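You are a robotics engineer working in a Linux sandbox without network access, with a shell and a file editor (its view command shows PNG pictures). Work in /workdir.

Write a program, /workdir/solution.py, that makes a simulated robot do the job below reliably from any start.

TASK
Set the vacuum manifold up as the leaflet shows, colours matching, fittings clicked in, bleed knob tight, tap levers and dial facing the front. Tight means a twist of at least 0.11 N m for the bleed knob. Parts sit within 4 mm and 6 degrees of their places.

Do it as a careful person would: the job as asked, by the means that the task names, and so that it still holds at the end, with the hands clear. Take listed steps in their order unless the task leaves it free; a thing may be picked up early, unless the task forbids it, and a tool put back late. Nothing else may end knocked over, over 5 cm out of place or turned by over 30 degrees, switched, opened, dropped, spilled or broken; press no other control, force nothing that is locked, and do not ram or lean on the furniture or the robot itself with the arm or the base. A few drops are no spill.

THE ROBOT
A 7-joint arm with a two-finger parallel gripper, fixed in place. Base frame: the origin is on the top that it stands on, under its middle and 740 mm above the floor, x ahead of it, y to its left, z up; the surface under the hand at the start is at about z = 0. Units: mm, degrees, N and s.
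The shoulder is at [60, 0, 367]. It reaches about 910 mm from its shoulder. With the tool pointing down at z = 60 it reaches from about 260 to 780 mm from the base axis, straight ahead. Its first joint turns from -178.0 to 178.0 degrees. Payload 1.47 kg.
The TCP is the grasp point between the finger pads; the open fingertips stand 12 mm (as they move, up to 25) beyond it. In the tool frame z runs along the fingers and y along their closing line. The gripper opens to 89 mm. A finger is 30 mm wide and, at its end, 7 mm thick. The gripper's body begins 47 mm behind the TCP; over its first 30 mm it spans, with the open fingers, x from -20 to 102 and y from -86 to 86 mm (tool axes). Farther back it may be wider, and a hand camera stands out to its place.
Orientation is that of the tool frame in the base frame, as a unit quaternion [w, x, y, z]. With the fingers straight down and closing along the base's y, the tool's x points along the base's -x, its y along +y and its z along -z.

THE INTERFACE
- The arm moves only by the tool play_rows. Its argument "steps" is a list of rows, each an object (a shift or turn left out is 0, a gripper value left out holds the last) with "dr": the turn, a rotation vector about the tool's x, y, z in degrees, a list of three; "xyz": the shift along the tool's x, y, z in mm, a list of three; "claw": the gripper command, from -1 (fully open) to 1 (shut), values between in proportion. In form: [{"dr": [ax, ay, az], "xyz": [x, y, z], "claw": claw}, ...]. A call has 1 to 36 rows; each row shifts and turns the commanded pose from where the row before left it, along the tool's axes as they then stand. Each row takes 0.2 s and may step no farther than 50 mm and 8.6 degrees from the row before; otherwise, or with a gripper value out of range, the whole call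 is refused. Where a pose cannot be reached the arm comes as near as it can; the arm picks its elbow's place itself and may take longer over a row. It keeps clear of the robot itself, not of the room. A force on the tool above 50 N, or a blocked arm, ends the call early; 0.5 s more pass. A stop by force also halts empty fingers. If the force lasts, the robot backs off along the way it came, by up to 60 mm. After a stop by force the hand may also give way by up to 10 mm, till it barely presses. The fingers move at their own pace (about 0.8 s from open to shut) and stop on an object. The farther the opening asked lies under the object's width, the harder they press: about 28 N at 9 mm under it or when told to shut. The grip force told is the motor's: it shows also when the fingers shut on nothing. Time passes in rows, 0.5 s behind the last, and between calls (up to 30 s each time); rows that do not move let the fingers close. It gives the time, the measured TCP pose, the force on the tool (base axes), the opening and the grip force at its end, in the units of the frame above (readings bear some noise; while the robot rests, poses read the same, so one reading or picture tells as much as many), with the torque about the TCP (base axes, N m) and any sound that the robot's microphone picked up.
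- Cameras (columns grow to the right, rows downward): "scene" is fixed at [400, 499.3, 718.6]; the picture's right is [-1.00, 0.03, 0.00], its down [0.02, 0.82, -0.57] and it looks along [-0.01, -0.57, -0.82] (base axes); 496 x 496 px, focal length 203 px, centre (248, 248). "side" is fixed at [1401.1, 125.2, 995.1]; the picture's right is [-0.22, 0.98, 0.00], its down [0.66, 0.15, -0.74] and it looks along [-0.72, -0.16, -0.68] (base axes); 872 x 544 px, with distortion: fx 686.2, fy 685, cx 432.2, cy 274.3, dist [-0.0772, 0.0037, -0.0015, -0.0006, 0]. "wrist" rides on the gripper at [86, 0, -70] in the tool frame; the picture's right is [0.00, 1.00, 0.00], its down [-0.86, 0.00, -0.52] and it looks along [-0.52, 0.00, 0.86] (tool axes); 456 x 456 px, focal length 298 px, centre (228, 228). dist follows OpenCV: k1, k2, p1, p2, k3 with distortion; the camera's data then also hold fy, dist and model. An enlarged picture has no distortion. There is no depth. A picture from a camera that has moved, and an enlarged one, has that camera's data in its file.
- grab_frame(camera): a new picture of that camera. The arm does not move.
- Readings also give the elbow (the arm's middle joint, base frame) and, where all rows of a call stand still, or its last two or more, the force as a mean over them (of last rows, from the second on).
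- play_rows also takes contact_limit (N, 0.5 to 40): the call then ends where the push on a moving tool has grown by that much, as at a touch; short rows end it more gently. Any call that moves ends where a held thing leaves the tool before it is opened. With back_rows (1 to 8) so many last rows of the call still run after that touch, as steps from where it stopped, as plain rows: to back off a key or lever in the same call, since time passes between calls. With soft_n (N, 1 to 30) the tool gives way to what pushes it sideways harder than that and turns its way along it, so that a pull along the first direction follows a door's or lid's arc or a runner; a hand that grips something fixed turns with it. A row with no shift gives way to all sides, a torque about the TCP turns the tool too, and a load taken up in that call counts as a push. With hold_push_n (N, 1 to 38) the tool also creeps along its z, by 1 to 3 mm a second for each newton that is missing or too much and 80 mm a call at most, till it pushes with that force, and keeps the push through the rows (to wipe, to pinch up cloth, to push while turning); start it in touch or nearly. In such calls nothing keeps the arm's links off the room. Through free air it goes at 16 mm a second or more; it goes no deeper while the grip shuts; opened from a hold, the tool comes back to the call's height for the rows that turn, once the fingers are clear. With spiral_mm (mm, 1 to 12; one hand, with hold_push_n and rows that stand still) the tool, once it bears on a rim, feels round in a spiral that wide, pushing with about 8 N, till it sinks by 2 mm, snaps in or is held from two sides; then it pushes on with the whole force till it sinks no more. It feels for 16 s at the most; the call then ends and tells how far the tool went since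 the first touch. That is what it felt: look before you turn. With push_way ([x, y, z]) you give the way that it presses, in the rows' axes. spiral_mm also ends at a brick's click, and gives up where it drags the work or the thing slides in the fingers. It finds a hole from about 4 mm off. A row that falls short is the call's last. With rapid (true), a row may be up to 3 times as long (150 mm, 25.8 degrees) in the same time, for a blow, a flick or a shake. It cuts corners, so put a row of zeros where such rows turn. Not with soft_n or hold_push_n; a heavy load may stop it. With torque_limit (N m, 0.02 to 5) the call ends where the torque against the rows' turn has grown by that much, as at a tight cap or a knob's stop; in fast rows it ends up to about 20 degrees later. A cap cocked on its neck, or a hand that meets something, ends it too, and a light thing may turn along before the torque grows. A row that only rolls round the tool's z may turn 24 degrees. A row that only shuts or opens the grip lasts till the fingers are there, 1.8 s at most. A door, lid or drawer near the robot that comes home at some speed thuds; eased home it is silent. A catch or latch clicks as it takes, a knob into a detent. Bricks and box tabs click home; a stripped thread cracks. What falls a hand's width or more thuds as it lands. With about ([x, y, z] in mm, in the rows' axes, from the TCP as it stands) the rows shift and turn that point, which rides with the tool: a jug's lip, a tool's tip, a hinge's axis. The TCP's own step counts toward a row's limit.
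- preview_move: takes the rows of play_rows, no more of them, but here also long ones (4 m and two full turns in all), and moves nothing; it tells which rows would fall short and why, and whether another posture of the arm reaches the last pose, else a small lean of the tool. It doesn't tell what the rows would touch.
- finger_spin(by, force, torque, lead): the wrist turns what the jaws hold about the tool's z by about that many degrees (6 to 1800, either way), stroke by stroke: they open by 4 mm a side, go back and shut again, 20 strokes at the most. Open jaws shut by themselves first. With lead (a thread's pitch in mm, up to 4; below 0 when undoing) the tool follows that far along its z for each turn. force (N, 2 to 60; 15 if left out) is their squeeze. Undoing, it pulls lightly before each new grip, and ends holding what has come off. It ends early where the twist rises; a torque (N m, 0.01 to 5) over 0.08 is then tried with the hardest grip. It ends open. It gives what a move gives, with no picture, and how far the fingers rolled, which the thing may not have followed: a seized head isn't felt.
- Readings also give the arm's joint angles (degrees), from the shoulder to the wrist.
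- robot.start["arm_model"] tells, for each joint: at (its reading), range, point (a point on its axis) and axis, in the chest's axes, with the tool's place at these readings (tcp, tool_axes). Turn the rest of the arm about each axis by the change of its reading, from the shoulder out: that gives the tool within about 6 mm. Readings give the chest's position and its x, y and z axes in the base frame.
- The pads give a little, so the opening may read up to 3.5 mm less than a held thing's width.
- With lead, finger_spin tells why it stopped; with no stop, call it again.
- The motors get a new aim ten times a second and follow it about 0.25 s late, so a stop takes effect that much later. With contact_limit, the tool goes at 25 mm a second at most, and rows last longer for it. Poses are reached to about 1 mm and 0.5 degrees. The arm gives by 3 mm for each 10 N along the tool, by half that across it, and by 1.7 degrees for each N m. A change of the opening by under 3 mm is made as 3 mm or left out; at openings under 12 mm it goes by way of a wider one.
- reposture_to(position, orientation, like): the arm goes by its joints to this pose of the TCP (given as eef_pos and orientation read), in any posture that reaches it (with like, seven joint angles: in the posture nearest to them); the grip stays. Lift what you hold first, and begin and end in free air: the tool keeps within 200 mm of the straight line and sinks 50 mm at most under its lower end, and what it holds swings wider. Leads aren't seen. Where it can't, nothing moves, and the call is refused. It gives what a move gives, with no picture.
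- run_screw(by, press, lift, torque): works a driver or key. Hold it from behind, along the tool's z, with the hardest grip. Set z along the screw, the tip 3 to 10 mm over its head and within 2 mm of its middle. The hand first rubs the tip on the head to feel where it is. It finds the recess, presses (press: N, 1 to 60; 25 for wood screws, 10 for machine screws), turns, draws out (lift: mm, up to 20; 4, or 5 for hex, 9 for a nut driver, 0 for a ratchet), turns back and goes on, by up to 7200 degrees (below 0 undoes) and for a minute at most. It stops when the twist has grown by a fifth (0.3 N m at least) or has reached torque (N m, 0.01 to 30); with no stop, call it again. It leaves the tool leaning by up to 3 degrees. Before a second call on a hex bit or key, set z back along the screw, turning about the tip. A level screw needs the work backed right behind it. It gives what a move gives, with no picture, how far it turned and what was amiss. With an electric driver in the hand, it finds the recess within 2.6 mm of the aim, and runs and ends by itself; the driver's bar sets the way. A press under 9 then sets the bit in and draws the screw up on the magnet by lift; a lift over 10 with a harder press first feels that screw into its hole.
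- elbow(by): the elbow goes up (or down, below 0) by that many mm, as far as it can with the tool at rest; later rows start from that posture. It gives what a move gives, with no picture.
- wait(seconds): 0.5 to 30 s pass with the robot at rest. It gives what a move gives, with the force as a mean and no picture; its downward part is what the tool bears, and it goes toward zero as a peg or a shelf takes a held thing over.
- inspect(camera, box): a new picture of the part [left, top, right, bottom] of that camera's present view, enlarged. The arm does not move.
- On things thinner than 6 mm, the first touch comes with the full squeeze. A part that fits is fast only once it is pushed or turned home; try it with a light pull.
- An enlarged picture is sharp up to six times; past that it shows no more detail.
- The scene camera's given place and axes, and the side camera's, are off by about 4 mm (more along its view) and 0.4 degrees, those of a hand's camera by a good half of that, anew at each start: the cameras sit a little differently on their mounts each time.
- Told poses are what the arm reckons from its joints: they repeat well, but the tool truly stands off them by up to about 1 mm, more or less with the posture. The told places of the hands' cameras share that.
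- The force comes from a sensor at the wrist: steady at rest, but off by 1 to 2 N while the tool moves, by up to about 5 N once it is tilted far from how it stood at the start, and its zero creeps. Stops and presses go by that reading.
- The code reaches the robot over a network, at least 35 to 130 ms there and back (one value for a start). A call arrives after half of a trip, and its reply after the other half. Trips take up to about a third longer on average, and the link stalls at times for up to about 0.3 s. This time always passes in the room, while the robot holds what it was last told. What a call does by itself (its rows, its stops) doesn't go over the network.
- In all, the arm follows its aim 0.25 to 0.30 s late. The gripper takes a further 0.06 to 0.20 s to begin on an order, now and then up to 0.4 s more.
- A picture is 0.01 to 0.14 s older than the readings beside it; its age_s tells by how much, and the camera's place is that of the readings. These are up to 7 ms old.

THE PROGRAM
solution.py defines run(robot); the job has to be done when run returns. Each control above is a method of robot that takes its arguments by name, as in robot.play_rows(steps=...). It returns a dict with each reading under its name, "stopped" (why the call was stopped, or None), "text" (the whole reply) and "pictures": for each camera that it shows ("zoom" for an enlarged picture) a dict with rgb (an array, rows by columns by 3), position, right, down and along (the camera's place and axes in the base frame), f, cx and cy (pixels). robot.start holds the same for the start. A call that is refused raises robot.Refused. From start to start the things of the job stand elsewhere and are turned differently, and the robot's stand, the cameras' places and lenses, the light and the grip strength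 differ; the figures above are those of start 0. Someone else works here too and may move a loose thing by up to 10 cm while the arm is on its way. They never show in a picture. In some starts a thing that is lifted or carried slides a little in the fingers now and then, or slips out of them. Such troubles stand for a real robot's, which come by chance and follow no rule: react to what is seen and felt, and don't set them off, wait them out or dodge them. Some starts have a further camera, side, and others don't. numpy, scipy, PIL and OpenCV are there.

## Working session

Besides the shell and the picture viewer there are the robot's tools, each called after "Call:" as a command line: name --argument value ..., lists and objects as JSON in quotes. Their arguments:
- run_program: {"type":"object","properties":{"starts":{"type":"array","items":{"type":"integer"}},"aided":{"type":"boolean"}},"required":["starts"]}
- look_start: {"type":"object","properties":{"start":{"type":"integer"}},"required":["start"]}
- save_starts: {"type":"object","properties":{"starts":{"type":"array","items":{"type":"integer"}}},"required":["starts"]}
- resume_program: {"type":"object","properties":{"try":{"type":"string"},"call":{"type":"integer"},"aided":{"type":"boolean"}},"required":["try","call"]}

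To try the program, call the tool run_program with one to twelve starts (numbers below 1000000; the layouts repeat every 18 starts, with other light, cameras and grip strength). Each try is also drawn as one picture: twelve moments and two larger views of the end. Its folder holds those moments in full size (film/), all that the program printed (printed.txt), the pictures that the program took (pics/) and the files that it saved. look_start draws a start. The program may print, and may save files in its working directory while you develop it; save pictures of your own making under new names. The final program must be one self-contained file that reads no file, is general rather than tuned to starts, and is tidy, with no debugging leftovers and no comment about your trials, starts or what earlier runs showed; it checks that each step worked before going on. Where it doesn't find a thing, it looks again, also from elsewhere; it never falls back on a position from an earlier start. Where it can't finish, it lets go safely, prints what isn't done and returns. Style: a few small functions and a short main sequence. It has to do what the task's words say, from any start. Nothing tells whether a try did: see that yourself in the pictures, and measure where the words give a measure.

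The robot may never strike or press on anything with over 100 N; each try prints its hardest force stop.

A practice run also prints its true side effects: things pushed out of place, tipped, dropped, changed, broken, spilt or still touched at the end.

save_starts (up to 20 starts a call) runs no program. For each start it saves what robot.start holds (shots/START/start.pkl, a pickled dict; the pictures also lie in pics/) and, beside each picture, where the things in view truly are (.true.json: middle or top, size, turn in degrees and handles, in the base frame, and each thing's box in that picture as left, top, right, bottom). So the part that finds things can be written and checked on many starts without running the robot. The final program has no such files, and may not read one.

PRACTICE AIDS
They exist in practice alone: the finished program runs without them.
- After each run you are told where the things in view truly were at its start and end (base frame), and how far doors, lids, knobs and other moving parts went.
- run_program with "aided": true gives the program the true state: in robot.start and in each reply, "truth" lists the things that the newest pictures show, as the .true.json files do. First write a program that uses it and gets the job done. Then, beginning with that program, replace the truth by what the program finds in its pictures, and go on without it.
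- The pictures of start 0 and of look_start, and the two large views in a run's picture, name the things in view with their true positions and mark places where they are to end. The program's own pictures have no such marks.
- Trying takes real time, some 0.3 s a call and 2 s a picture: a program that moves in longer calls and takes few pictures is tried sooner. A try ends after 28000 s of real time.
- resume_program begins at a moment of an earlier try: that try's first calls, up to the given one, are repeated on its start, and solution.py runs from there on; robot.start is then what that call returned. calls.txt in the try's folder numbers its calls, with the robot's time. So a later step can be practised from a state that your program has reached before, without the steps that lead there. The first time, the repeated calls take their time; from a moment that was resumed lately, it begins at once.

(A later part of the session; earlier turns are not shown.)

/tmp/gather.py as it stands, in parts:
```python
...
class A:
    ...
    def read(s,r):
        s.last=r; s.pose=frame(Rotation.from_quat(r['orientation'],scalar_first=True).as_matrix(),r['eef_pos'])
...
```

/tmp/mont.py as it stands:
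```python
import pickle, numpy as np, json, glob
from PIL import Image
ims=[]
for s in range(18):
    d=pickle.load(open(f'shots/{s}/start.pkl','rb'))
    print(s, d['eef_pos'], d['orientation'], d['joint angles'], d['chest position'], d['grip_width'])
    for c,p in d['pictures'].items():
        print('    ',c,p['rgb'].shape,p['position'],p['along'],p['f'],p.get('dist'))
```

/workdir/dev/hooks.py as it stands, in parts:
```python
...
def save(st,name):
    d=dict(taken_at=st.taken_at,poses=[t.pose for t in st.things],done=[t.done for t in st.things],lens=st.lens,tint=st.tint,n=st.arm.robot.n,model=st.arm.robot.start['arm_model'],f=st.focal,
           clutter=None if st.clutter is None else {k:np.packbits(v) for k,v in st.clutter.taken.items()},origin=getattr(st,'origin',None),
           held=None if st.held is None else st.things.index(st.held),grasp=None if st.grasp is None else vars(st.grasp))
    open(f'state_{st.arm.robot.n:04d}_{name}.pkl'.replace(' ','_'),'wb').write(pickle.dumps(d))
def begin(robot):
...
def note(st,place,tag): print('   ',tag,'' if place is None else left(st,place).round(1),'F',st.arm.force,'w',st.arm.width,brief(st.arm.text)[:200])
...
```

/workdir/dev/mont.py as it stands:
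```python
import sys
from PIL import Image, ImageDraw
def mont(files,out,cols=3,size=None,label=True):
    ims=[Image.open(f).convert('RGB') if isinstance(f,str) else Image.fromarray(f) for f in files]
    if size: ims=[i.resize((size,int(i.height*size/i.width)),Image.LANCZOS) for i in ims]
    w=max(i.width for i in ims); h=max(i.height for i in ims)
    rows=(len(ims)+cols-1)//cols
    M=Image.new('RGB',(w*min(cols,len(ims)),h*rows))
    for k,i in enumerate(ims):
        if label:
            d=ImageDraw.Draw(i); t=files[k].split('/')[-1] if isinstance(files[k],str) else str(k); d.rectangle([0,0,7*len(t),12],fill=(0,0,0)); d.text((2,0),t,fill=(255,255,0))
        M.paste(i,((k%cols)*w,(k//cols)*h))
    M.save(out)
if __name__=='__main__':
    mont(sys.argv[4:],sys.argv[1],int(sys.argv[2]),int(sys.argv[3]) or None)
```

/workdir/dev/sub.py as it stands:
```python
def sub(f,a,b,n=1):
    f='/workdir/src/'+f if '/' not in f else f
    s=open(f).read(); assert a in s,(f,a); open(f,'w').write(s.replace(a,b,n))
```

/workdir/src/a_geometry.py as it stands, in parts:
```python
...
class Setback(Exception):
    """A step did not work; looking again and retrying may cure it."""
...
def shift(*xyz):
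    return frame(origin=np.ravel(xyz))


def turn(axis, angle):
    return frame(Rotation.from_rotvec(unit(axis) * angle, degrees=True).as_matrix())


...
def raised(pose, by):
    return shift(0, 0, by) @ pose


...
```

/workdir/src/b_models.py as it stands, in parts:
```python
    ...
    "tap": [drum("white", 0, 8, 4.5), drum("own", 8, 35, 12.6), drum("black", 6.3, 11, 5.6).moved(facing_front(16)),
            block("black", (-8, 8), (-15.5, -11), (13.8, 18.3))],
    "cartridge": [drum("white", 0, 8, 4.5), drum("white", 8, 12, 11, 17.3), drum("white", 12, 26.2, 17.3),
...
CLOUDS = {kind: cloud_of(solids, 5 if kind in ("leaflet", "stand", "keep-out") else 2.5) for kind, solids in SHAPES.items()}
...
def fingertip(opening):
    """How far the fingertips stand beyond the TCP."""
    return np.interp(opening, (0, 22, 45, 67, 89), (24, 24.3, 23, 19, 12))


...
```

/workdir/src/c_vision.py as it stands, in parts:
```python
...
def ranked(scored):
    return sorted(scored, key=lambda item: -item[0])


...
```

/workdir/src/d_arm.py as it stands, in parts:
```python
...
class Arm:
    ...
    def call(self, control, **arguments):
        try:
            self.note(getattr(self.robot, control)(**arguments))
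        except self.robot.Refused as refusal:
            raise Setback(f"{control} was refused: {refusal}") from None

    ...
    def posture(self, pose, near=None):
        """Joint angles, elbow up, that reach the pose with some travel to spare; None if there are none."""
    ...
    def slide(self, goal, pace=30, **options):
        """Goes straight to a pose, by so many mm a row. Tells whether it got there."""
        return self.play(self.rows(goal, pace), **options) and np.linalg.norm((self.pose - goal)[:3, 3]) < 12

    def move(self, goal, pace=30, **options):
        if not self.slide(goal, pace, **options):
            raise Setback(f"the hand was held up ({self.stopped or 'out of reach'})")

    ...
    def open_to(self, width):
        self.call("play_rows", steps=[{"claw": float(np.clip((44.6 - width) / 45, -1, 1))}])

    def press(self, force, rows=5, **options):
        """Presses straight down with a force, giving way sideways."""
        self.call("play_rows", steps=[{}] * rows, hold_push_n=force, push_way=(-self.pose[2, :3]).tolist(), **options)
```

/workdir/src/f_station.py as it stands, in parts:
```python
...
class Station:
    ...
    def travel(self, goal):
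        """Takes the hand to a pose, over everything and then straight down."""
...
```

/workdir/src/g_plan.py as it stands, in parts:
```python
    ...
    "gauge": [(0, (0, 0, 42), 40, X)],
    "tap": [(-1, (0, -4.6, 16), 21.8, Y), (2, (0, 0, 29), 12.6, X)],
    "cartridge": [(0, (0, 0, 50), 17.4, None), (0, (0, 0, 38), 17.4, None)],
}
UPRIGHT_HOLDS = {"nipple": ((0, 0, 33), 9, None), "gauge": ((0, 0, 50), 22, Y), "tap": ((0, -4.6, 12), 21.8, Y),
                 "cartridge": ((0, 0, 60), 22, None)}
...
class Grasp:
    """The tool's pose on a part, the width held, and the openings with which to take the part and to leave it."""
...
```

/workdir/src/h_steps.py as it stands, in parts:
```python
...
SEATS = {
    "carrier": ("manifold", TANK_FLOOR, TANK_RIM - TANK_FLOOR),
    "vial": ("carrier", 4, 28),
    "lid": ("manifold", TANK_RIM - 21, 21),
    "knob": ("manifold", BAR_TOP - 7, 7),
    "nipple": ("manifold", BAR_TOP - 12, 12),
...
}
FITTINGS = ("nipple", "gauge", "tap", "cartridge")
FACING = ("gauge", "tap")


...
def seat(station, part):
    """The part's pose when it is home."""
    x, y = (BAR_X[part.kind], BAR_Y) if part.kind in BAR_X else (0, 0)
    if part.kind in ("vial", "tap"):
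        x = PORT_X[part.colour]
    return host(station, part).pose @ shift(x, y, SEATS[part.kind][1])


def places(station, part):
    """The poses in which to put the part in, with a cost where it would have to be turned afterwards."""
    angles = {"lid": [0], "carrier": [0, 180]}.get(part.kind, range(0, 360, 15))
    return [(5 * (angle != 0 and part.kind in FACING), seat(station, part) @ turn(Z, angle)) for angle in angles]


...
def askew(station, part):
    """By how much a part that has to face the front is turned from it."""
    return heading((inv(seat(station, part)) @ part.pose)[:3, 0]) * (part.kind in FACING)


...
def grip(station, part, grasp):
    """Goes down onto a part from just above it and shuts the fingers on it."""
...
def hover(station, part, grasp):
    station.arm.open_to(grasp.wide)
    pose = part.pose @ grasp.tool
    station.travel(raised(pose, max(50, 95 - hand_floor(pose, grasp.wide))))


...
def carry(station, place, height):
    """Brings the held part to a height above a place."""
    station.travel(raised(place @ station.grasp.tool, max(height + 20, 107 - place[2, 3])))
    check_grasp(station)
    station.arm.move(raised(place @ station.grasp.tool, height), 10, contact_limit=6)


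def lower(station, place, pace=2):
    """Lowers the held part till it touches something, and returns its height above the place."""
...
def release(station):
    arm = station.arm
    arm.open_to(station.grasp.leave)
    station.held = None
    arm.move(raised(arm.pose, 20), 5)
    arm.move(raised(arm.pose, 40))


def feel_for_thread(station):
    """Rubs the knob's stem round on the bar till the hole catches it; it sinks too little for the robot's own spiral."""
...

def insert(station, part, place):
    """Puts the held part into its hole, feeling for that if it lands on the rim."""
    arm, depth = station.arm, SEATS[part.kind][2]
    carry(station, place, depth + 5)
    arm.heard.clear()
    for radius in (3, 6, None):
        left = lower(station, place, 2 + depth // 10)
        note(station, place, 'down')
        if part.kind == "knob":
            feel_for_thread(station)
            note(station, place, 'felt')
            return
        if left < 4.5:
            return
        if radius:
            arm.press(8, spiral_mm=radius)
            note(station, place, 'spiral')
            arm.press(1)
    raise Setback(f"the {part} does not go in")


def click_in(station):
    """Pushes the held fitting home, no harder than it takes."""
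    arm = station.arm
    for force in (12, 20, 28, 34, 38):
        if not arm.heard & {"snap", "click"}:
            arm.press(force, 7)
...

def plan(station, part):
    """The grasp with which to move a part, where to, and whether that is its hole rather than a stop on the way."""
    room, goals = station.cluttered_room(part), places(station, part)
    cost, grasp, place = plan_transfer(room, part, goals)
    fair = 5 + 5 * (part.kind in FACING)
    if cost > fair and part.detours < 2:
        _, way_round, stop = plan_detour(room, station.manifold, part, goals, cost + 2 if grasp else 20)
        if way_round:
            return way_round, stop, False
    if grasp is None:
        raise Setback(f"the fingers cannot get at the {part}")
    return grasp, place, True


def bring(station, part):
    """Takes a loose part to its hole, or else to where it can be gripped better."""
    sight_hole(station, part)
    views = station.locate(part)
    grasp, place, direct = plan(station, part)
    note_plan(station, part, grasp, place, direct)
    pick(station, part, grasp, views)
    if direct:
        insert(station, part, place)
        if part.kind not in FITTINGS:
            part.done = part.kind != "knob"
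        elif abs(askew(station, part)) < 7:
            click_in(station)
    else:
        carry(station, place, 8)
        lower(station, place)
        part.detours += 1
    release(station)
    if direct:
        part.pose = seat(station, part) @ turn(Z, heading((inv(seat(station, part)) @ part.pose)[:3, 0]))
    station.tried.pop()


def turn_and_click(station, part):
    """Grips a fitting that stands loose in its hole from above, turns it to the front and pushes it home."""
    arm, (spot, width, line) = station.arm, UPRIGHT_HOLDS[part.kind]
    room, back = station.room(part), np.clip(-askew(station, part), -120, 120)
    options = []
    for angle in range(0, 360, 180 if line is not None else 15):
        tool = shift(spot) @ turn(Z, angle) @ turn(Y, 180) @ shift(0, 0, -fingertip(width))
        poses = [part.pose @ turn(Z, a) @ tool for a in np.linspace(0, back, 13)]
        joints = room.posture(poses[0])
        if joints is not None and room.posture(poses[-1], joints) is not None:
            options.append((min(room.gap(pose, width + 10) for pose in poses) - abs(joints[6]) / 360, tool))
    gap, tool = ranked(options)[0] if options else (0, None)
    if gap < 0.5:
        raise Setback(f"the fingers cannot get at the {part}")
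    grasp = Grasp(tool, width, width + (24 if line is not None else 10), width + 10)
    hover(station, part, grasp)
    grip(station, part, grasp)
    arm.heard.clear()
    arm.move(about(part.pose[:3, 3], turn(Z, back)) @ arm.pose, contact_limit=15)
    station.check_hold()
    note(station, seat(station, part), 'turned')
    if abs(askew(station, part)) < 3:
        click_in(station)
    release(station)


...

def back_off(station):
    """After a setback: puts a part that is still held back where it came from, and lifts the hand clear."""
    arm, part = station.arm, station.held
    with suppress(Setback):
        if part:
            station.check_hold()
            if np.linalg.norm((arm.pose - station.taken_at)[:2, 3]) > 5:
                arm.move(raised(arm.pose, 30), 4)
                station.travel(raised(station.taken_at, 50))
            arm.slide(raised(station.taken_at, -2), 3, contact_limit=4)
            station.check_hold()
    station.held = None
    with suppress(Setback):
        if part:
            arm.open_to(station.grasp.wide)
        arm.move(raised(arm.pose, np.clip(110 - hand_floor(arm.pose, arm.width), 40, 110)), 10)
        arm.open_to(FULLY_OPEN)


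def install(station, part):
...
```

Call:
resume_program --try "024_start0" --call 592

```text
start 0: the program crashed; ended at 1887 s after 937 calls; force stops 1, the hardest at 50 N; side effects: none; picture: runs/026_start0/film.png
truly, at the start (base frame, mm): vial carrier middle [770.0, -81.0, 38.0], turned -94.0 degrees; manifold lid middle [678.0, -222.0, 22.0], turned -88.0 degrees; red vial middle [441.0, -41.0, 30.0], turned -175.0 degrees; yellow vial middle [477.0, 23.0, 30.0], turned -148.0 degrees; green vial middle [98.0, -160.0, 30.0], turned 165.0 degrees; blue vial middle [317.0, -25.0, 30.0], turned -172.0 degrees; red tap middle [263.0, -267.0, 28.0], turned 180.0 degrees; red cartridge middle [378.0, -349.0, 9.0], turned 39.0 degrees; yellow tap middle [263.0, -215.0, 28.0], turned 180.0 degrees; yellow cartridge middle [191.0, -353.0, 9.0], turned 19.0 degrees; green tap middle [263.0, -163.0, 28.0], turned 180.0 degrees; green cartridge middle [134.0, -255.0, 9.0], turned -128.0 degrees; blue tap middle [264.0, -111.0, 28.0], turned 180.0 degrees; blue cartridge middle [197.0, -53.0, 9.0], turned 124.0 degrees; brass hose nipple middle [481.0, -308.0, 8.0], turned 115.0 degrees; small dial gauge middle [347.0, 54.0, 11.0], turned 104.0 degrees
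truly, at the end (base frame, mm): vial carrier middle [498.0, -231.0, 55.0], turned 0.0 degrees; manifold lid middle [497.0, -228.0, 99.0], turned -180.0 degrees; red vial middle [578.0, -231.0, 51.0], turned 73.0 degrees; red tap middle [579.0, -223.0, 131.0], turned 154.0 degrees; red cartridge middle [378.0, -349.0, 9.0], turned 39.0 degrees; yellow cartridge middle [191.0, -353.0, 9.0], turned 19.0 degrees; green tap middle [263.0, -163.0, 28.0], turned 180.0 degrees; green cartridge middle [134.0, -255.0, 9.0], turned -128.0 degrees; blue tap middle [264.0, -111.0, 28.0], turned 180.0 degrees; blue cartridge middle [197.0, -53.0, 9.0], turned 124.0 degrees; brass hose nipple middle [564.0, -165.0, 45.0], turned 30.0 degrees; small dial gauge middle [498.0, -166.0, 53.0], turned -179.0 degrees; bleed knob middle [432.0, -166.0, 41.0], turned -65.0 degrees; cartridge block middle [185.0, -188.0, 9.0], turned 180.0 degrees; tap block middle [263.0, -194.0, 9.0], turned 180.0 degrees; vial block middle [315.0, -188.0, 9.0], turned 180.0 degrees
.  -2.8 -4. ] F [-1.3  0.5 11.4] w 22.4 
    press 20 rot [-0.1  0.9  0. ] [-1.  -2.7 -4.2] F [-1.2  0.8 19.3] w 22.4 
    press 28 rot [-0.5  0.8  0. ] [-1.  -2.7 -4.5] F [-1.7  1.6 28.9] w 22.4 
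    press 34 rot [-1.   0.9 -0.1] [-0.9 -2.6 -4.6] F [-1.4  1.  33.5] w 22.0 
    press 38 rot [-1.3  0.8 -0.1] [-0.9 -2.6 -4.6] F [-0.3  0.1 37.1] w 22.0 
    turned [ 0.2 -2.4 -4.2] F [0.4 0.  0.6] w 22.4 stops so far: 1, the hardest at 50 N
    press 12 rot [-0.2  0.3  0. ] [-0.6 -2.1 -4.8] F [-1.3  1.  11.7] w 22.4 stops so far: 1, the hardest at 50 N
    press 20 rot [-0.6  0.8  0. ] [-0.8 -2.  -4.8] F [-2.7  1.3 20.2] w 22.4 stops so far: 1, the hardest at 50 N
    press 28 rot [-0.8  0.8 -0.1] [-0.8 -2.  -4.9] F [-1.7  1.3 28.4] w 22.4 stops so far: 1, the hardest at 50 N
    press 34 rot [-1.5  0.7  0.1] [-0.7 -1.8 -5. ] F [-1.   0.6 33.7] w 22.4 stops so far: 1, the hardest at 50 N
    press 38 rot [-1.5  0.8  0. ] [-0.8 -1.8 -5.1] F [-0.2  0.8 37.2] w 22.4 stops so far: 1, the hardest at 50 N
    turned [ 3.1 -3.2 -3.9] F [ 0.1 -1.4  1.3] w 23.6 stops so far: 1, the hardest at 50 N
    press 12 rot [-0.   0.3  0.1] [ 2.  -3.5 -4.1] F [-1.3  0.5 10.8] w 23.6 stops so far: 1, the hardest at 50 N
    press 20 rot [-0.3  0.9  0. ] [ 1.7 -3.5 -4.3] F [-0.7  0.7 18.2] w 23.6 stops so far: 1, the hardest at 50 N
    press 28 rot [-0.6  1.5  0.1] [ 1.7 -3.3 -4.7] F [-1.7  1.3 28.1] w 23.2 stops so far: 1, the hardest at 50 N
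    press 34 rot [-0.8  1.8  0.1] [ 1.6 -3.3 -4.8] F [-2.2  0.9 34.9] w 23.2 stops so far: 1, the hardest at 50 N
    press 38 rot [-0.9  2.1  0.1] [ 1.6 -3.3 -4.8] F [-1.   0.3 38. ] w 23.2 stops so far: 1, the hardest at 50 N
  host lid [ 3.1 -3.5  0.3] lik 0.92 2
red tap: the red tap is nowhere to be seen
  host lid [0.1 0.2 0.2] lik 0.94 2
red tap: the red tap is nowhere to be seen
  host lid [ 0.  -0.1 -0. ] lik 0.94 2
red tap: the red tap is nowhere to be seen
  host lid [-0.2  0.1  0. ] lik 0.94 2
red tap: the red tap is nowhere to be seen
Traceback (most recent call last):
  File "solution.py", line 1527, in run
    save(st,str(part)); install(st,part)
                        ~~~~~~~^^^^^^^^^
  File "solution.py", line 1424, in install
    raise Setback(f"the {part} is not in")
<run_path>.Setback: the red tap is not in
```

```bash
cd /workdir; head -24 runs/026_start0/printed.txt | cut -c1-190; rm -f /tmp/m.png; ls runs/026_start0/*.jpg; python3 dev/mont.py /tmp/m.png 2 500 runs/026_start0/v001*
```

```text
  host lid [-0.5  0.4  0.4] lik 0.97 2
red tap #608 direct slants 0 0 w 21.8 35.8 lik 0.83
    held 0.56 firm [-0.2 -0.1  0. ] 0.59 slid [-1.6  1.7 -2.4] 0.60 lik 0.85
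    hover [ 0.   0.  12.6] F [-0.2  0.3  0.2] w 22.4 
    down [-0.4  0.2  0.9] F [0.2 0.7 0.8] w 22.4 row 9: touch
    press 12 rot [-0.2  0.5 -0. ] [-1.3  0.2  0.7] F [-1.4  1.6 11.1] w 22.4 
    press 20 rot [-0.5  0.8 -0. ] [-1.6  0.2  0.5] F [-2.1  2.2 20.8] w 22.4 
    press 28 rot [-0.7  1.3 -0. ] [-2.2 -0.1 -0.4] F [-0.5  1.6 26.7] w 22.4 
    press 34 rot [-1.   1.6 -0. ] [-2.4  0.1 -4. ] F [-0.7  1.3 33.3] w 22.0 
    press 38 rot [-1.3  2.  -0. ] [-2.5  0.1 -4.1] F [-0.6  1.  38.5] w 22.0 
    turned [0.  0.2 0. ] F [0.2 1.4 0.4] w 22.4 
    press 12 rot [-0.2  0.3 -0. ] [-0.7  0.1 -0.6] F [-0.7  1.9 11.2] w 22.0 
    press 20 rot [-0.5  0.5 -0. ] [-0.8  0.1 -0.8] F [ 0.1  0.5 18.6] w 22.0 
    press 28 rot [-0.6  0.5  0.1] [-1.3 -0.1 -3. ] F [-1.2  2.1 27.9] w 22.0 
    press 34 rot [-1.5  0.6 -0.2] [-1.1  0.2 -4.3] F [-1.   1.1 33.3] w 22.0 
    press 38 rot [-2.2  0.5 -0.2] [-1.2  0.4 -4.4] F [ 0.   0.4 37.9] w 22.0 
    turned [ 1.1 -3.1 -3.5] F [0.2 0.3 0.3] w 22.4 
    press 12 rot [-0.3  0.6  0.1] [-0.8 -2.1 -4. ] F [-1.8  1.3 11.9] w 22.4 
    press 20 rot [-0.3  0.6  0.1] [-1.1 -2.1 -4.2] F [-1.3  1.4 19.3] w 22.4 
    press 28 rot [-0.9  0.9  0.1] [-1.7 -2.1 -4.5] F [-1.9  1.9 28.5] w 22.0 
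    press 34 rot [-1.6  1.   0.1] [-1.7 -1.9 -4.6] F [ 1.   0.2 32.4] w 22.0 
    press 38 rot [-2.4  0.8  0.1] [-1.6 -1.8 -4.6] F [-1.1  1.3 38.9] w 22.0 
    turned [ 0.8 -2.6 -3.5] F [ 0.2 -0.3  0.3] w 22.4 
    press 12 rot [0.1 0.5 0. ] [-1.  -2.8 -4. ] F [-1.3  0.5 11.4] w 22.4 
runs/026_start0/v001_red_tap_held.jpg
```

View /tmp/m.png

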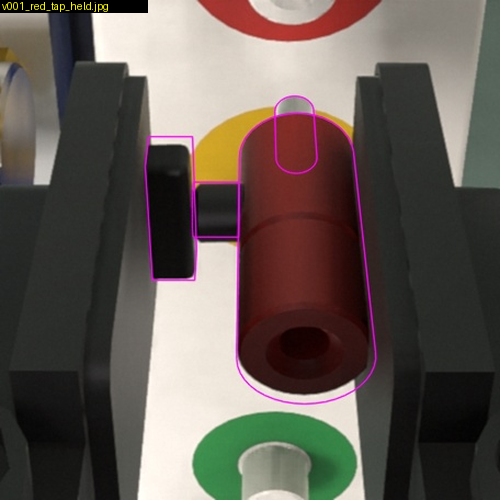

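```bash
cd /workdir
python3 - <<'P'
exec(open('/workdir/dev/sub.py').read())
s=open('/workdir/src/h_steps.py').read()
def cut(s,a,b,new): i=s.index(a); j=s.index(b,i); return s[:i]+new+s[j:]
s=cut(s,'def insert(','def plan(','''def insert(station, part, place):
    """Puts the held part into its hole, trying round about if it lands on the rim."""
    arm, depth = station.arm, SEATS[part.kind][2]
    carry(station, place, depth + 4)
    save(station, f'{part} over')
    for number in range(19):
        aside = shift(0.95 * number ** 0.5 * turn(Z, 137.5 * number)[:3, 0])
        arm.move(raised(aside @ place @ station.grasp.tool, depth + 4), 2, contact_limit=8)
        left = lower(station, place, 2 + depth // 10)
        note(station, place, 'down')
        if part.kind == "knob":
            feel_for_thread(station)
            note(station, place, 'felt')
            return
        if left > 3:
            arm.press(6, 10, soft_n=1)
            arm.press(1)
            note(station, place, 'soft')
            left = lower(station, place)
        if left < 3:
            return
        arm.move(raised(arm.pose, depth + 4 - left), 3, contact_limit=8)
    raise Setback(f"the {part} does not go in")


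''')
s=cut(s,'        if part.kind not in FITTINGS:','def back_off(','''        part.done = part.kind in ("carrier", "vial", "lid")
    else:
        carry(station, place, 8)
        lower(station, place)
        part.detours += 1
    release(station)
    if direct:
        part.pose = place
    station.tried.pop()


def from_above(station, part, tip, opening, yaws, turns=(0,)):
    """The tool's best pose on a part in its hole, pointing down with its tip at a spot, with room for some turns."""
    room, options = station.room(part), []
    for yaw in yaws:
        tool = shift(tip) @ turn(Z, yaw) @ turn(Y, 180) @ shift(0, 0, -fingertip(opening))
        poses = [part.pose @ turn(Z, angle) @ tool for angle in turns]
        first = room.posture(poses[0])
        if first is not None and room.posture(poses[-1], first) is not None:
            gap = min(room.gap(pose, opening, 10) for pose in poses)
            options += [(gap - abs(first[6] - station.arm.joints[6]) / 200, tool)] * (gap > 0.5)
    if not options:
        raise Setback(f"the fingers cannot get at the {part}")
    return ranked(options)[0][1]


def turn_to_front(station, part):
    """Grips a fitting that stands loose in its hole by its flat faces, and turns it."""
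    tip, width = FLATS[part.kind]
    back = np.clip(-askew(station, part), -120, 120)
    goal = part.pose @ turn(Z, back)
    tool = from_above(station, part, tip, width + 10, (0, 180), np.linspace(0, back, 13))
    grasp = Grasp(tool, width, width + 20, width + 10)
    hover(station, part, grasp)
    grip(station, part, grasp)
    station.arm.move(goal @ tool, contact_limit=15)
    station.arm.move(goal @ tool, contact_limit=15)
    note(station, goal, 'turned')
    release(station)
    part.pose = goal
    station.tried.pop()


def push_home(station, part):
    """Presses a fitting into its hole with the shut fingertips, no harder than it takes to click."""
    arm = station.arm
    pose = part.pose @ from_above(station, part, (0, 0, CLOUDS[part.kind][:, 2].max()), 0, range(0, 360, 30))
    arm.open_to(0)
    station.travel(raised(pose, 60))
    arm.move(raised(pose, 12), 10, contact_limit=5)
    arm.heard.clear()
    if arm.slide(raised(pose, -5), 2, contact_limit=3) or arm.pose[2, 3] > pose[2, 3] + 6:
        part.pose = None
        raise Setback(f"the {part} does not stand in its hole")
    for force in (12, 20, 28, 34, 38, 38):
        if not part.done:
            arm.press(force, 7, soft_n=2)
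            part.done = bool(arm.heard & {"snap", "click"})
            last = force, (arm.pose - pose)[:3, 3].round(1)
    note(station, None, f'pushed {last}')
    arm.press(1, 8)
    arm.move(raised(arm.pose, 50), 10)


def tighten(station, knob):
    """Screws the knob in by short strokes, for which the hand has room beside the tank."""
    arm = station.arm
    knob.pose = seat(station, knob)
    pose = knob.pose @ from_above(station, knob, (0, 0, 18), 42, (90, 270), (-20, 20))
    arm.open_to(42)
    station.travel(raised(pose, 70))
    arm.move(raised(pose, 4), 6, contact_limit=8)
    for stroke in range(70):
        arm.move(raised(pose, max(4 - stroke / 9, 0)) @ turn(Z, -20), contact_limit=10)
        arm.call("finger_spin", by=40, force=15, torque=0.15, lead=1)
        if "torque asked for" in arm.text:
            knob.done = True
            note(station, None, f'tight after {stroke}')
            break
    arm.move(pose, contact_limit=10)
    arm.move(raised(pose, 70), 10)
    if not knob.done:
        knob.pose = None
        raise Setback("the knob does not get tight")


''')
s=s.replace('''            else:
                turn_and_click(station, part)
''','''            elif abs(askew(station, part)) > 3:
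                turn_to_front(station, part)
            else:
                push_home(station, part)
''')
s=s.replace('''FITTINGS = ("nipple", "gauge", "tap", "cartridge")
FACING = ("gauge", "tap")
''','''# The parts that have to face the front: how far down the fingertips go to turn them, and the width there.
FLATS = {"gauge": ((0, 0, 50), 22), "tap": ((0, -4.7, 12), 22)}
''').replace('in FACING','in FLATS')
open('/workdir/src/h_steps.py','w').write(s)
s=open('/workdir/src/g_plan.py').read()
s=cut(s,'UPRIGHT_HOLDS','TILTS =','').replace('(0, -4.6, 16), 21.8','(0, -4.7, 16), 22')
open('/workdir/src/g_plan.py','w').write(s)
sub('b_models.py','(-15.5, -11), (13.8, 18.3)','(-15.7, -11), (13.8, 18.3)')
P
cat > /tmp/x.py <<'E'
def run(robot):
    st=begin(robot); arm=st.arm; st.part('lid').pose[2,3]=77
    for part in st.parts:
        if not part.done:
            save(st,str(part)); install(st,part)
E
dev/build.sh dev/hooks.py /tmp/state.py /tmp/x.py
```

```text
1524 solution.py
```

Call:
resume_program --try "024_start0" --call 592

```text
start 0: the program crashed; ended at 3561 s after 1488 calls; force stops 0; side effects: none; picture: runs/027_start0/film.png
truly, at the start (base frame, mm): vial carrier middle [770.0, -81.0, 38.0], turned -94.0 degrees; manifold lid middle [678.0, -222.0, 22.0], turned -88.0 degrees; red vial middle [441.0, -41.0, 30.0], turned -175.0 degrees; yellow vial middle [477.0, 23.0, 30.0], turned -148.0 degrees; green vial middle [98.0, -160.0, 30.0], turned 165.0 degrees; blue vial middle [317.0, -25.0, 30.0], turned -172.0 degrees; red tap middle [263.0, -267.0, 28.0], turned 180.0 degrees; red cartridge middle [378.0, -349.0, 9.0], turned 39.0 degrees; yellow tap middle [263.0, -215.0, 28.0], turned 180.0 degrees; yellow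 cartridge middle [191.0, -353.0, 9.0], turned 19.0 degrees; green tap middle [263.0, -163.0, 28.0], turned 180.0 degrees; green cartridge middle [134.0, -255.0, 9.0], turned -128.0 degrees; blue tap middle [264.0, -111.0, 28.0], turned 180.0 degrees; blue cartridge middle [197.0, -53.0, 9.0], turned 124.0 degrees; brass hose nipple middle [481.0, -308.0, 8.0], turned 115.0 degrees; small dial gauge middle [347.0, 54.0, 11.0], turned 104.0 degrees
truly, at the end (base frame, mm): vial carrier middle [500.0, -233.0, 55.0], turned 0.0 degrees; manifold lid middle [499.0, -233.0, 99.0], turned -180.0 degrees; red vial middle [580.0, -233.0, 51.0], turned 73.0 degrees; yellow vial middle [536.0, -232.0, 51.0], turned 107.0 degrees; green vial middle [465.0, -233.0, 51.0], turned 155.0 degrees; blue vial middle [420.0, -233.0, 51.0], turned -127.0 degrees; red tap middle [578.0, -228.0, 130.0], turned -179.0 degrees; red cartridge middle [531.0, 18.0, 8.0], turned 151.0 degrees; yellow tap middle [535.0, -228.0, 130.0], turned -180.0 degrees; yellow cartridge middle [191.0, -353.0, 9.0], turned 19.0 degrees; green tap middle [463.0, -228.0, 130.0], turned 179.0 degrees; green cartridge middle [134.0, -255.0, 9.0], turned -128.0 degrees; blue tap middle [418.0, -228.0, 130.0], turned -179.0 degrees; blue cartridge middle [197.0, -53.0, 9.0], turned 124.0 degrees; brass hose nipple middle [566.0, -167.0, 45.0], turned 30.0 degrees; small dial gauge middle [500.0, -167.0, 53.0], turned -180.0 degrees
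  0.7  1.2] w 16.4 row 5: touch
    soft [1.3 1.2 9.2] F [-0.8  0.2  0.8] w 16.4 
    down [-1.2 -0.7  8.3] F [-1.1  0.4  2.2] w 16.4 row 5: touch
    soft [-0.6 -1.1  9. ] F [-1.1  0.1  1.1] w 16.4 
    down [1.6 0.2 8.9] F [-1.   0.3  1.4] w 16.4 row 5: touch
    soft [2.3 0.1 9.2] F [-0.7  0.2  1. ] w 16.4 
    down [-2.6  1.2  9.1] F [-1.   0.   1.6] w 16.8 row 5: touch
    soft [-1.3  0.9  9.3] F [-1.1  0.   0.7] w 16.8 
    down [ 0.5 -1.4  8.5] F [-0.6  0.   2.2] w 16.8 row 5: touch
    soft [ 1. -2.  9.] F [-0.9  0.1  1.2] w 16.8 
    down [0.5 2.7 8.8] F [-1.2  0.   1.7] w 16.8 row 5: touch
    soft [1.9 2.6 9.4] F [-1.   0.1  0.6] w 16.8 
    down [-3.2 -0.9  9. ] F [-1.2  0.3  1.6] w 16.8 row 5: touch
    soft [-1.5 -1.3  9.4] F [-1.4  0.   0.7] w 16.8 
    down [ 2.7 -1.2  9.1] F [-1.  -0.1  1.7] w 16.8 row 4: touch
    soft [ 3.8 -1.4  9.5] F [-0.9 -0.3  0.7] w 16.8 
    down [-1.7  2.4  8.9] F [-1.  -0.2  1.7] w 16.8 row 4: touch
    soft [-0.7  2.4  9.4] F [-1.3 -0.1  0.7] w 16.8 
    down [-1.5 -3.   8.9] F [-1.2 -0.1  1.9] w 16.8 row 4: touch
    soft [-1.2 -2.8  9.7] F [-1.2  0.1  0.9] w 16.8 
    down [2.9 1.6 8.6] F [-0.8  0.5  1.7] w 16.8 row 5: touch
    soft [3.8 1.5 9.5] F [-0.8 -0.2  1.2] w 16.8 
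    down [-3.5  0.5  8.8] F [-1.2  0.2  1.6] w 16.8 row 5: touch
    soft [-3.   0.1  9.5] F [-0.9  0.2  0.9] w 16.8 
    down [ 1.8 -3.   8.8] F [-0.9  0.   1.9] w 16.8 row 4: touch
    soft [ 2.8 -3.   9.5] F [-1.  -0.1  1. ] w 16.8 
    down [0.2 3.  8.9] F [-1.3  0.2  1.9] w 16.8 row 4: touch
    soft [1.3 4.  9.6] F [-1.1  0.   1. ] w 16.8 
    down [-3.5 -1.7  8.7] F [-1.2 -0.1  1.3] w 16.8 row 4: touch
    soft [-1.9 -2.1  9.2] F [-0.8 -0.1  1.1] w 16.8 
    down [ 3.6 -0.9  9. ] F [-0.6  0.   1.3] w 16.8 row 4: touch
    soft [ 4.4 -0.5  8.5] F [-0.9 -0.1  1. ] w 16.8 
    down [-2.6  2.4  8.8] F [-1.4  0.1  1.9] w 16.8 row 5: touch
    soft [-1.   2.1  9.1] F [-1.   0.1  1.1] w 16.8 
red cartridge: the red cartridge does not go in
Traceback (most recent call last):
  File "solution.py", line 1524, in run
    save(st,str(part)); install(st,part)
                        ~~~~~~~^^^^^^^^^
  File "solution.py", line 1438, in install
    raise Setback(f"the {part} is not in")
<run_path>.Setback: the red cartridge is not in
```

```bash
cd /workdir
head -52 runs/027_start0/printed.txt | cut -c1-130; grep -v -e '^    down' -e '^    soft' runs/027_start0/printed.txt | sed -n 27,50p | cut -c1-130; ls runs/027_start0 | grep -v '^k' | tr '\n' ' '
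```

```text
  host lid [-0.4  0.5  0.3] lik 0.93 2
red tap #608 direct slants 0 0 w 22 36 lik 0.84
    held 0.50 firm [-0.4 -0.1  0. ] 0.58 slid [-2.1  2.  -2.6] 0.60 lik 0.84
    down [ 0.2 -0.1  0.9] F [-0.1  0.6  0.9] w 22.4 row 8: touch
    pushed (34, array([ 0.5, -0.2,  0.1]))  F [-2.2  1.8 35. ] w 0.0 heard: snap
    seen [ 1.4 -0.5 -0.2  1.   0.2  1. ] lik 0.72 2
  host lid [ 1.5 -0.9  0.1] lik 0.92 2
yellow tap #663 direct slants 0 0 w 22 36 lik 0.74
    held 0.57 firm [-0.1 -0.1  0. ] 0.58 slid [-2.1  2.5 -1. ] 0.59 lik 0.89
    down [-0.8  0.5  1.4] F [0.3 0.4 0.7] w 22.0 row 8: touch
    pushed (20, array([ 0.9, -0.7,  0.5]))  F [-1.2  1.5 19.4] w 0.0 heard: snap
    seen [-0.4  0.3 -0.4  0.6  0.2 -0.1] lik 0.73 2
  host lid [-0.   0.2  0. ] lik 0.94 2
green tap #713 direct slants 15 15 w 12.6 26.6 lik 0.74
    held 0.36 firm [-0.1  0.1  0. ] 0.37 slid [-4.8  6.8  2.8] 0.39 lik 0.55
    down [-0.5  0.1  1.7] F [0.5 0.6 0.8] w 12.4 row 8: touch
    pushed (28, array([0. , 0.1, 0.6]))  F [-1.5  1.  25.9] w 0.0 heard: snap
    seen [-0.5  0.2 -0.4  0.5  0.1 -0.5] lik 0.70 2
  host lid [-0.1  0.1  0.1] lik 0.92 2
blue tap #764 direct slants 15 15 w 12.6 26.6 lik 0.85
    held 0.46 firm [-0.6  1.  -0.1] 0.54 slid [-2.5  3.1  2.5] 0.54 lik 0.75
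    down [0.1 0.6 1.7] F [0.7 0.8 0.6] w 12.4 row 9: touch
    pushed (28, array([ 0.5, -0.2,  0.8]))  F [-2.2  1.7 28. ] w 0.0 heard: snap
    seen [-0.1  0.9 -0.1  0.8  0.1  1.3] lik 0.70 2
  host lid [0.1 0.3 0.1] lik 0.89 2
red cartridge #814 DETOUR slants 0 0 w 17.4 31.4 lik 0.88
    held 0.64 firm [-0.5  0.6  0.1] 0.64 slid [-1.3  1.2 -0.2] 0.65 lik 0.61
  host lid [-0.3  0.3  0.1] lik 0.89 2
red cartridge #845 direct slants 60 30 w 17.4 31.4 lik 0.86
    held 0.18 firm [ 0.2  0.3 -0. ] 0.17 slid [-0.1  0.8  0.4] 0.17 lik 0.35
    down [-0.4 -0.2  6.6] F [-0.1  0.7  1.5] w 16.4 row 6: touch
    soft [-0.4  0.1  6.2] F [-0.7  0.7  1. ] w 16.4 
    down [0.7 0.2 6.8] F [-0.4  0.8  0.8] w 16.4 row 6: touch
    soft [1.4 0.3 6.4] F [-0.2  1.1  2.1] w 16.4 
    down [-0.3  1.2  6.8] F [-0.4  1.3  0.4] w 16.4 row 6: touch
    soft [0.8 0.6 6.7] F [-0.1  0.9  2.1] w 16.4 
    down [-1.5 -1.8  7.2] F [-0.6  1.   0.5] w 16.4 row 6: touch
    soft [-0.6 -2.2  7.1] F [0.9 0.8 1.9] w 16.4 
    down [1.2 0.3 6.4] F [0.  1.  0.7] w 16.4 row 7: touch
    soft [1.  0.3 5.9] F [1.1 0.7 1.8] w 16.4 
    down [-2.2  1.7  7.2] F [-0.5  0.9  0.3] w 16.4 row 5: touch
    soft [-1.7  1.6  7.1] F [0.7 0.8 1.8] w 16.4 
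    down [ 1.1 -2.3  7. ] F [-0.1  1.1 -0.2] w 16.4 row 6: touch
    soft [ 1.  -2.1  7. ] F [0.9 0.7 1.7] w 16.4 
    down [0.6 2.2 7.2] F [-0.1  0.5  0. ] w 16.4 row 5: touch
    soft [1.8 1.9 7.1] F [0.6 0.6 2. ] w 16.4 
    down [-2.2 -0.3  7. ] F [-0.5  0.9  0.1] w 16.4 row 6: touch
    soft [-1.3 -0.2  6.7] F [-0.2  0.8  0.2] w 16.4 
    down [ 3.1 -1.2  7. ] F [-0.2  0.7 -0.3] w 16.4 row 5: touch
    soft [ 3.6 -1.3  6.9] F [2.1 0.6 1.5] w 16.4 
    down [-0.7  2.8  7. ] F [-0.4  1.   0.1] w 16.4 row 6: touch
    soft [-0.3  2.   6.9] F [0.1 0.1 2.1] w 16.4 
red cartridge: the red cartridge does not go in
  host lid [ 0.1 -0.2  0. ] lik 0.88 2
red cartridge #996 direct slants 38 52 w 17.4 31.4 lik 0.81
    held 0.44 firm [-0.6  1.  -0. ] 0.75 slid [-1.1  1.6 -0.2] 0.74 lik 0.27
red cartridge: the red cartridge does not go in
  host lid [ 0.   0.5 -0. ] lik 0.89 2
red cartridge #1147 direct slants 38 52 w 17.4 31.4 lik 0.87
    held 0.29 firm [ 0.6 -0.1  0. ] 0.31 slid [ 0.4 -0.1  1. ] 0.31 lik 0.57
red cartridge: the red cartridge does not go in
  host lid [ 0.2 -0.6 -0.1] lik 0.88 2
red cartridge #1300 DETOUR slants 0 0 w 17.4 31.4 lik 0.87
    held 0.56 firm [ 0.3  1.1 -0.1] 0.83 slid [-0.1  1.4 -0.5] 0.83 lik 0.74
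  host lid [-0.3  0.7  0. ] lik 0.88 2
red cartridge #1333 direct slants 60 30 w 17.4 31.4 lik 0.91
    held 0.23 firm [ 0.6  0.6 -0. ] 0.25 slid [-1.1  2.9 -0.4] 0.27 lik 0.41
red cartridge: the red cartridge does not go in
  host lid [0.5 0.2 0.1] lik 0.89 2
red cartridge #1484 direct slants 38 52 w 17.4 31.4 lik 0.90
    held 0.42 firm [-0.4  1.  -0.1] 0.75 slid [-1.   1.7 -0.2] 0.75 lik 0.26
red cartridge: the red cartridge does not go in
  host lid [-0.5 -0.1  0. ] lik 0.89 2
red cartridge #1639 direct slants 38 52 w 17.4 31.4 lik 0.90
    held 0.26 firm [ 0.8 -0.1  0. ] 0.31 slid [ 1.2 -0.4  0.7] 0.31 lik 0.53
red cartridge: the red cartridge does not go in
calls.txt film film.png pics printed.txt solution.py state_0592_red_tap.pkl state_0622_red_tap_over.pkl state_0644_yellow_tap.pkl state_0674_yellow_tap_over.pkl state_0694_green_tap.pkl state_0726_green_tap_over.pkl state_0748_blue_tap.pkl state_0776_blue_tap_over.pkl state_0798_red_cartridge.pkl state_0860_red_cartridge_over.pkl state_1010_red_cartridge_over.pkl state_1164_red_cartridge_over.pkl state_1348_red_cartridge_over.pkl state_1499_red_cartridge_over.pkl state_1654_red_cartridge_over.pkl state_1806_red_cartridge_over.pkl state_1957_red_cartridge_over.pkl v001_red_tap_held.jpg v002_red_tap_seen.jpg v003_red_tap_seen.jpg v004_yellow_tap_held.jpg v005_yellow_tap_seen.jpg v006_yellow_tap_seen.jpg v007_green_tap_held.jpg v008_green_tap_seen.jpg v009_green_tap_seen.jpg v010_blue_tap_held.jpg v011_blue_tap_seen.jpg v012_blue_tap_seen.jpg v013_red_cartridge_held.jpg v014_red_cartridge_held.jpg v015_red_cartridge_held.jpg v016_red_cartridge_held.jpg v017_red_cartridge_held.jpg v018_red_cartridge_held.jpg v019_red_cartridge_held.jpg v020_red_cartridge_held.jpg v021_red_cartridge_held.jpg v022_red_cartridge_held.jpg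 
```

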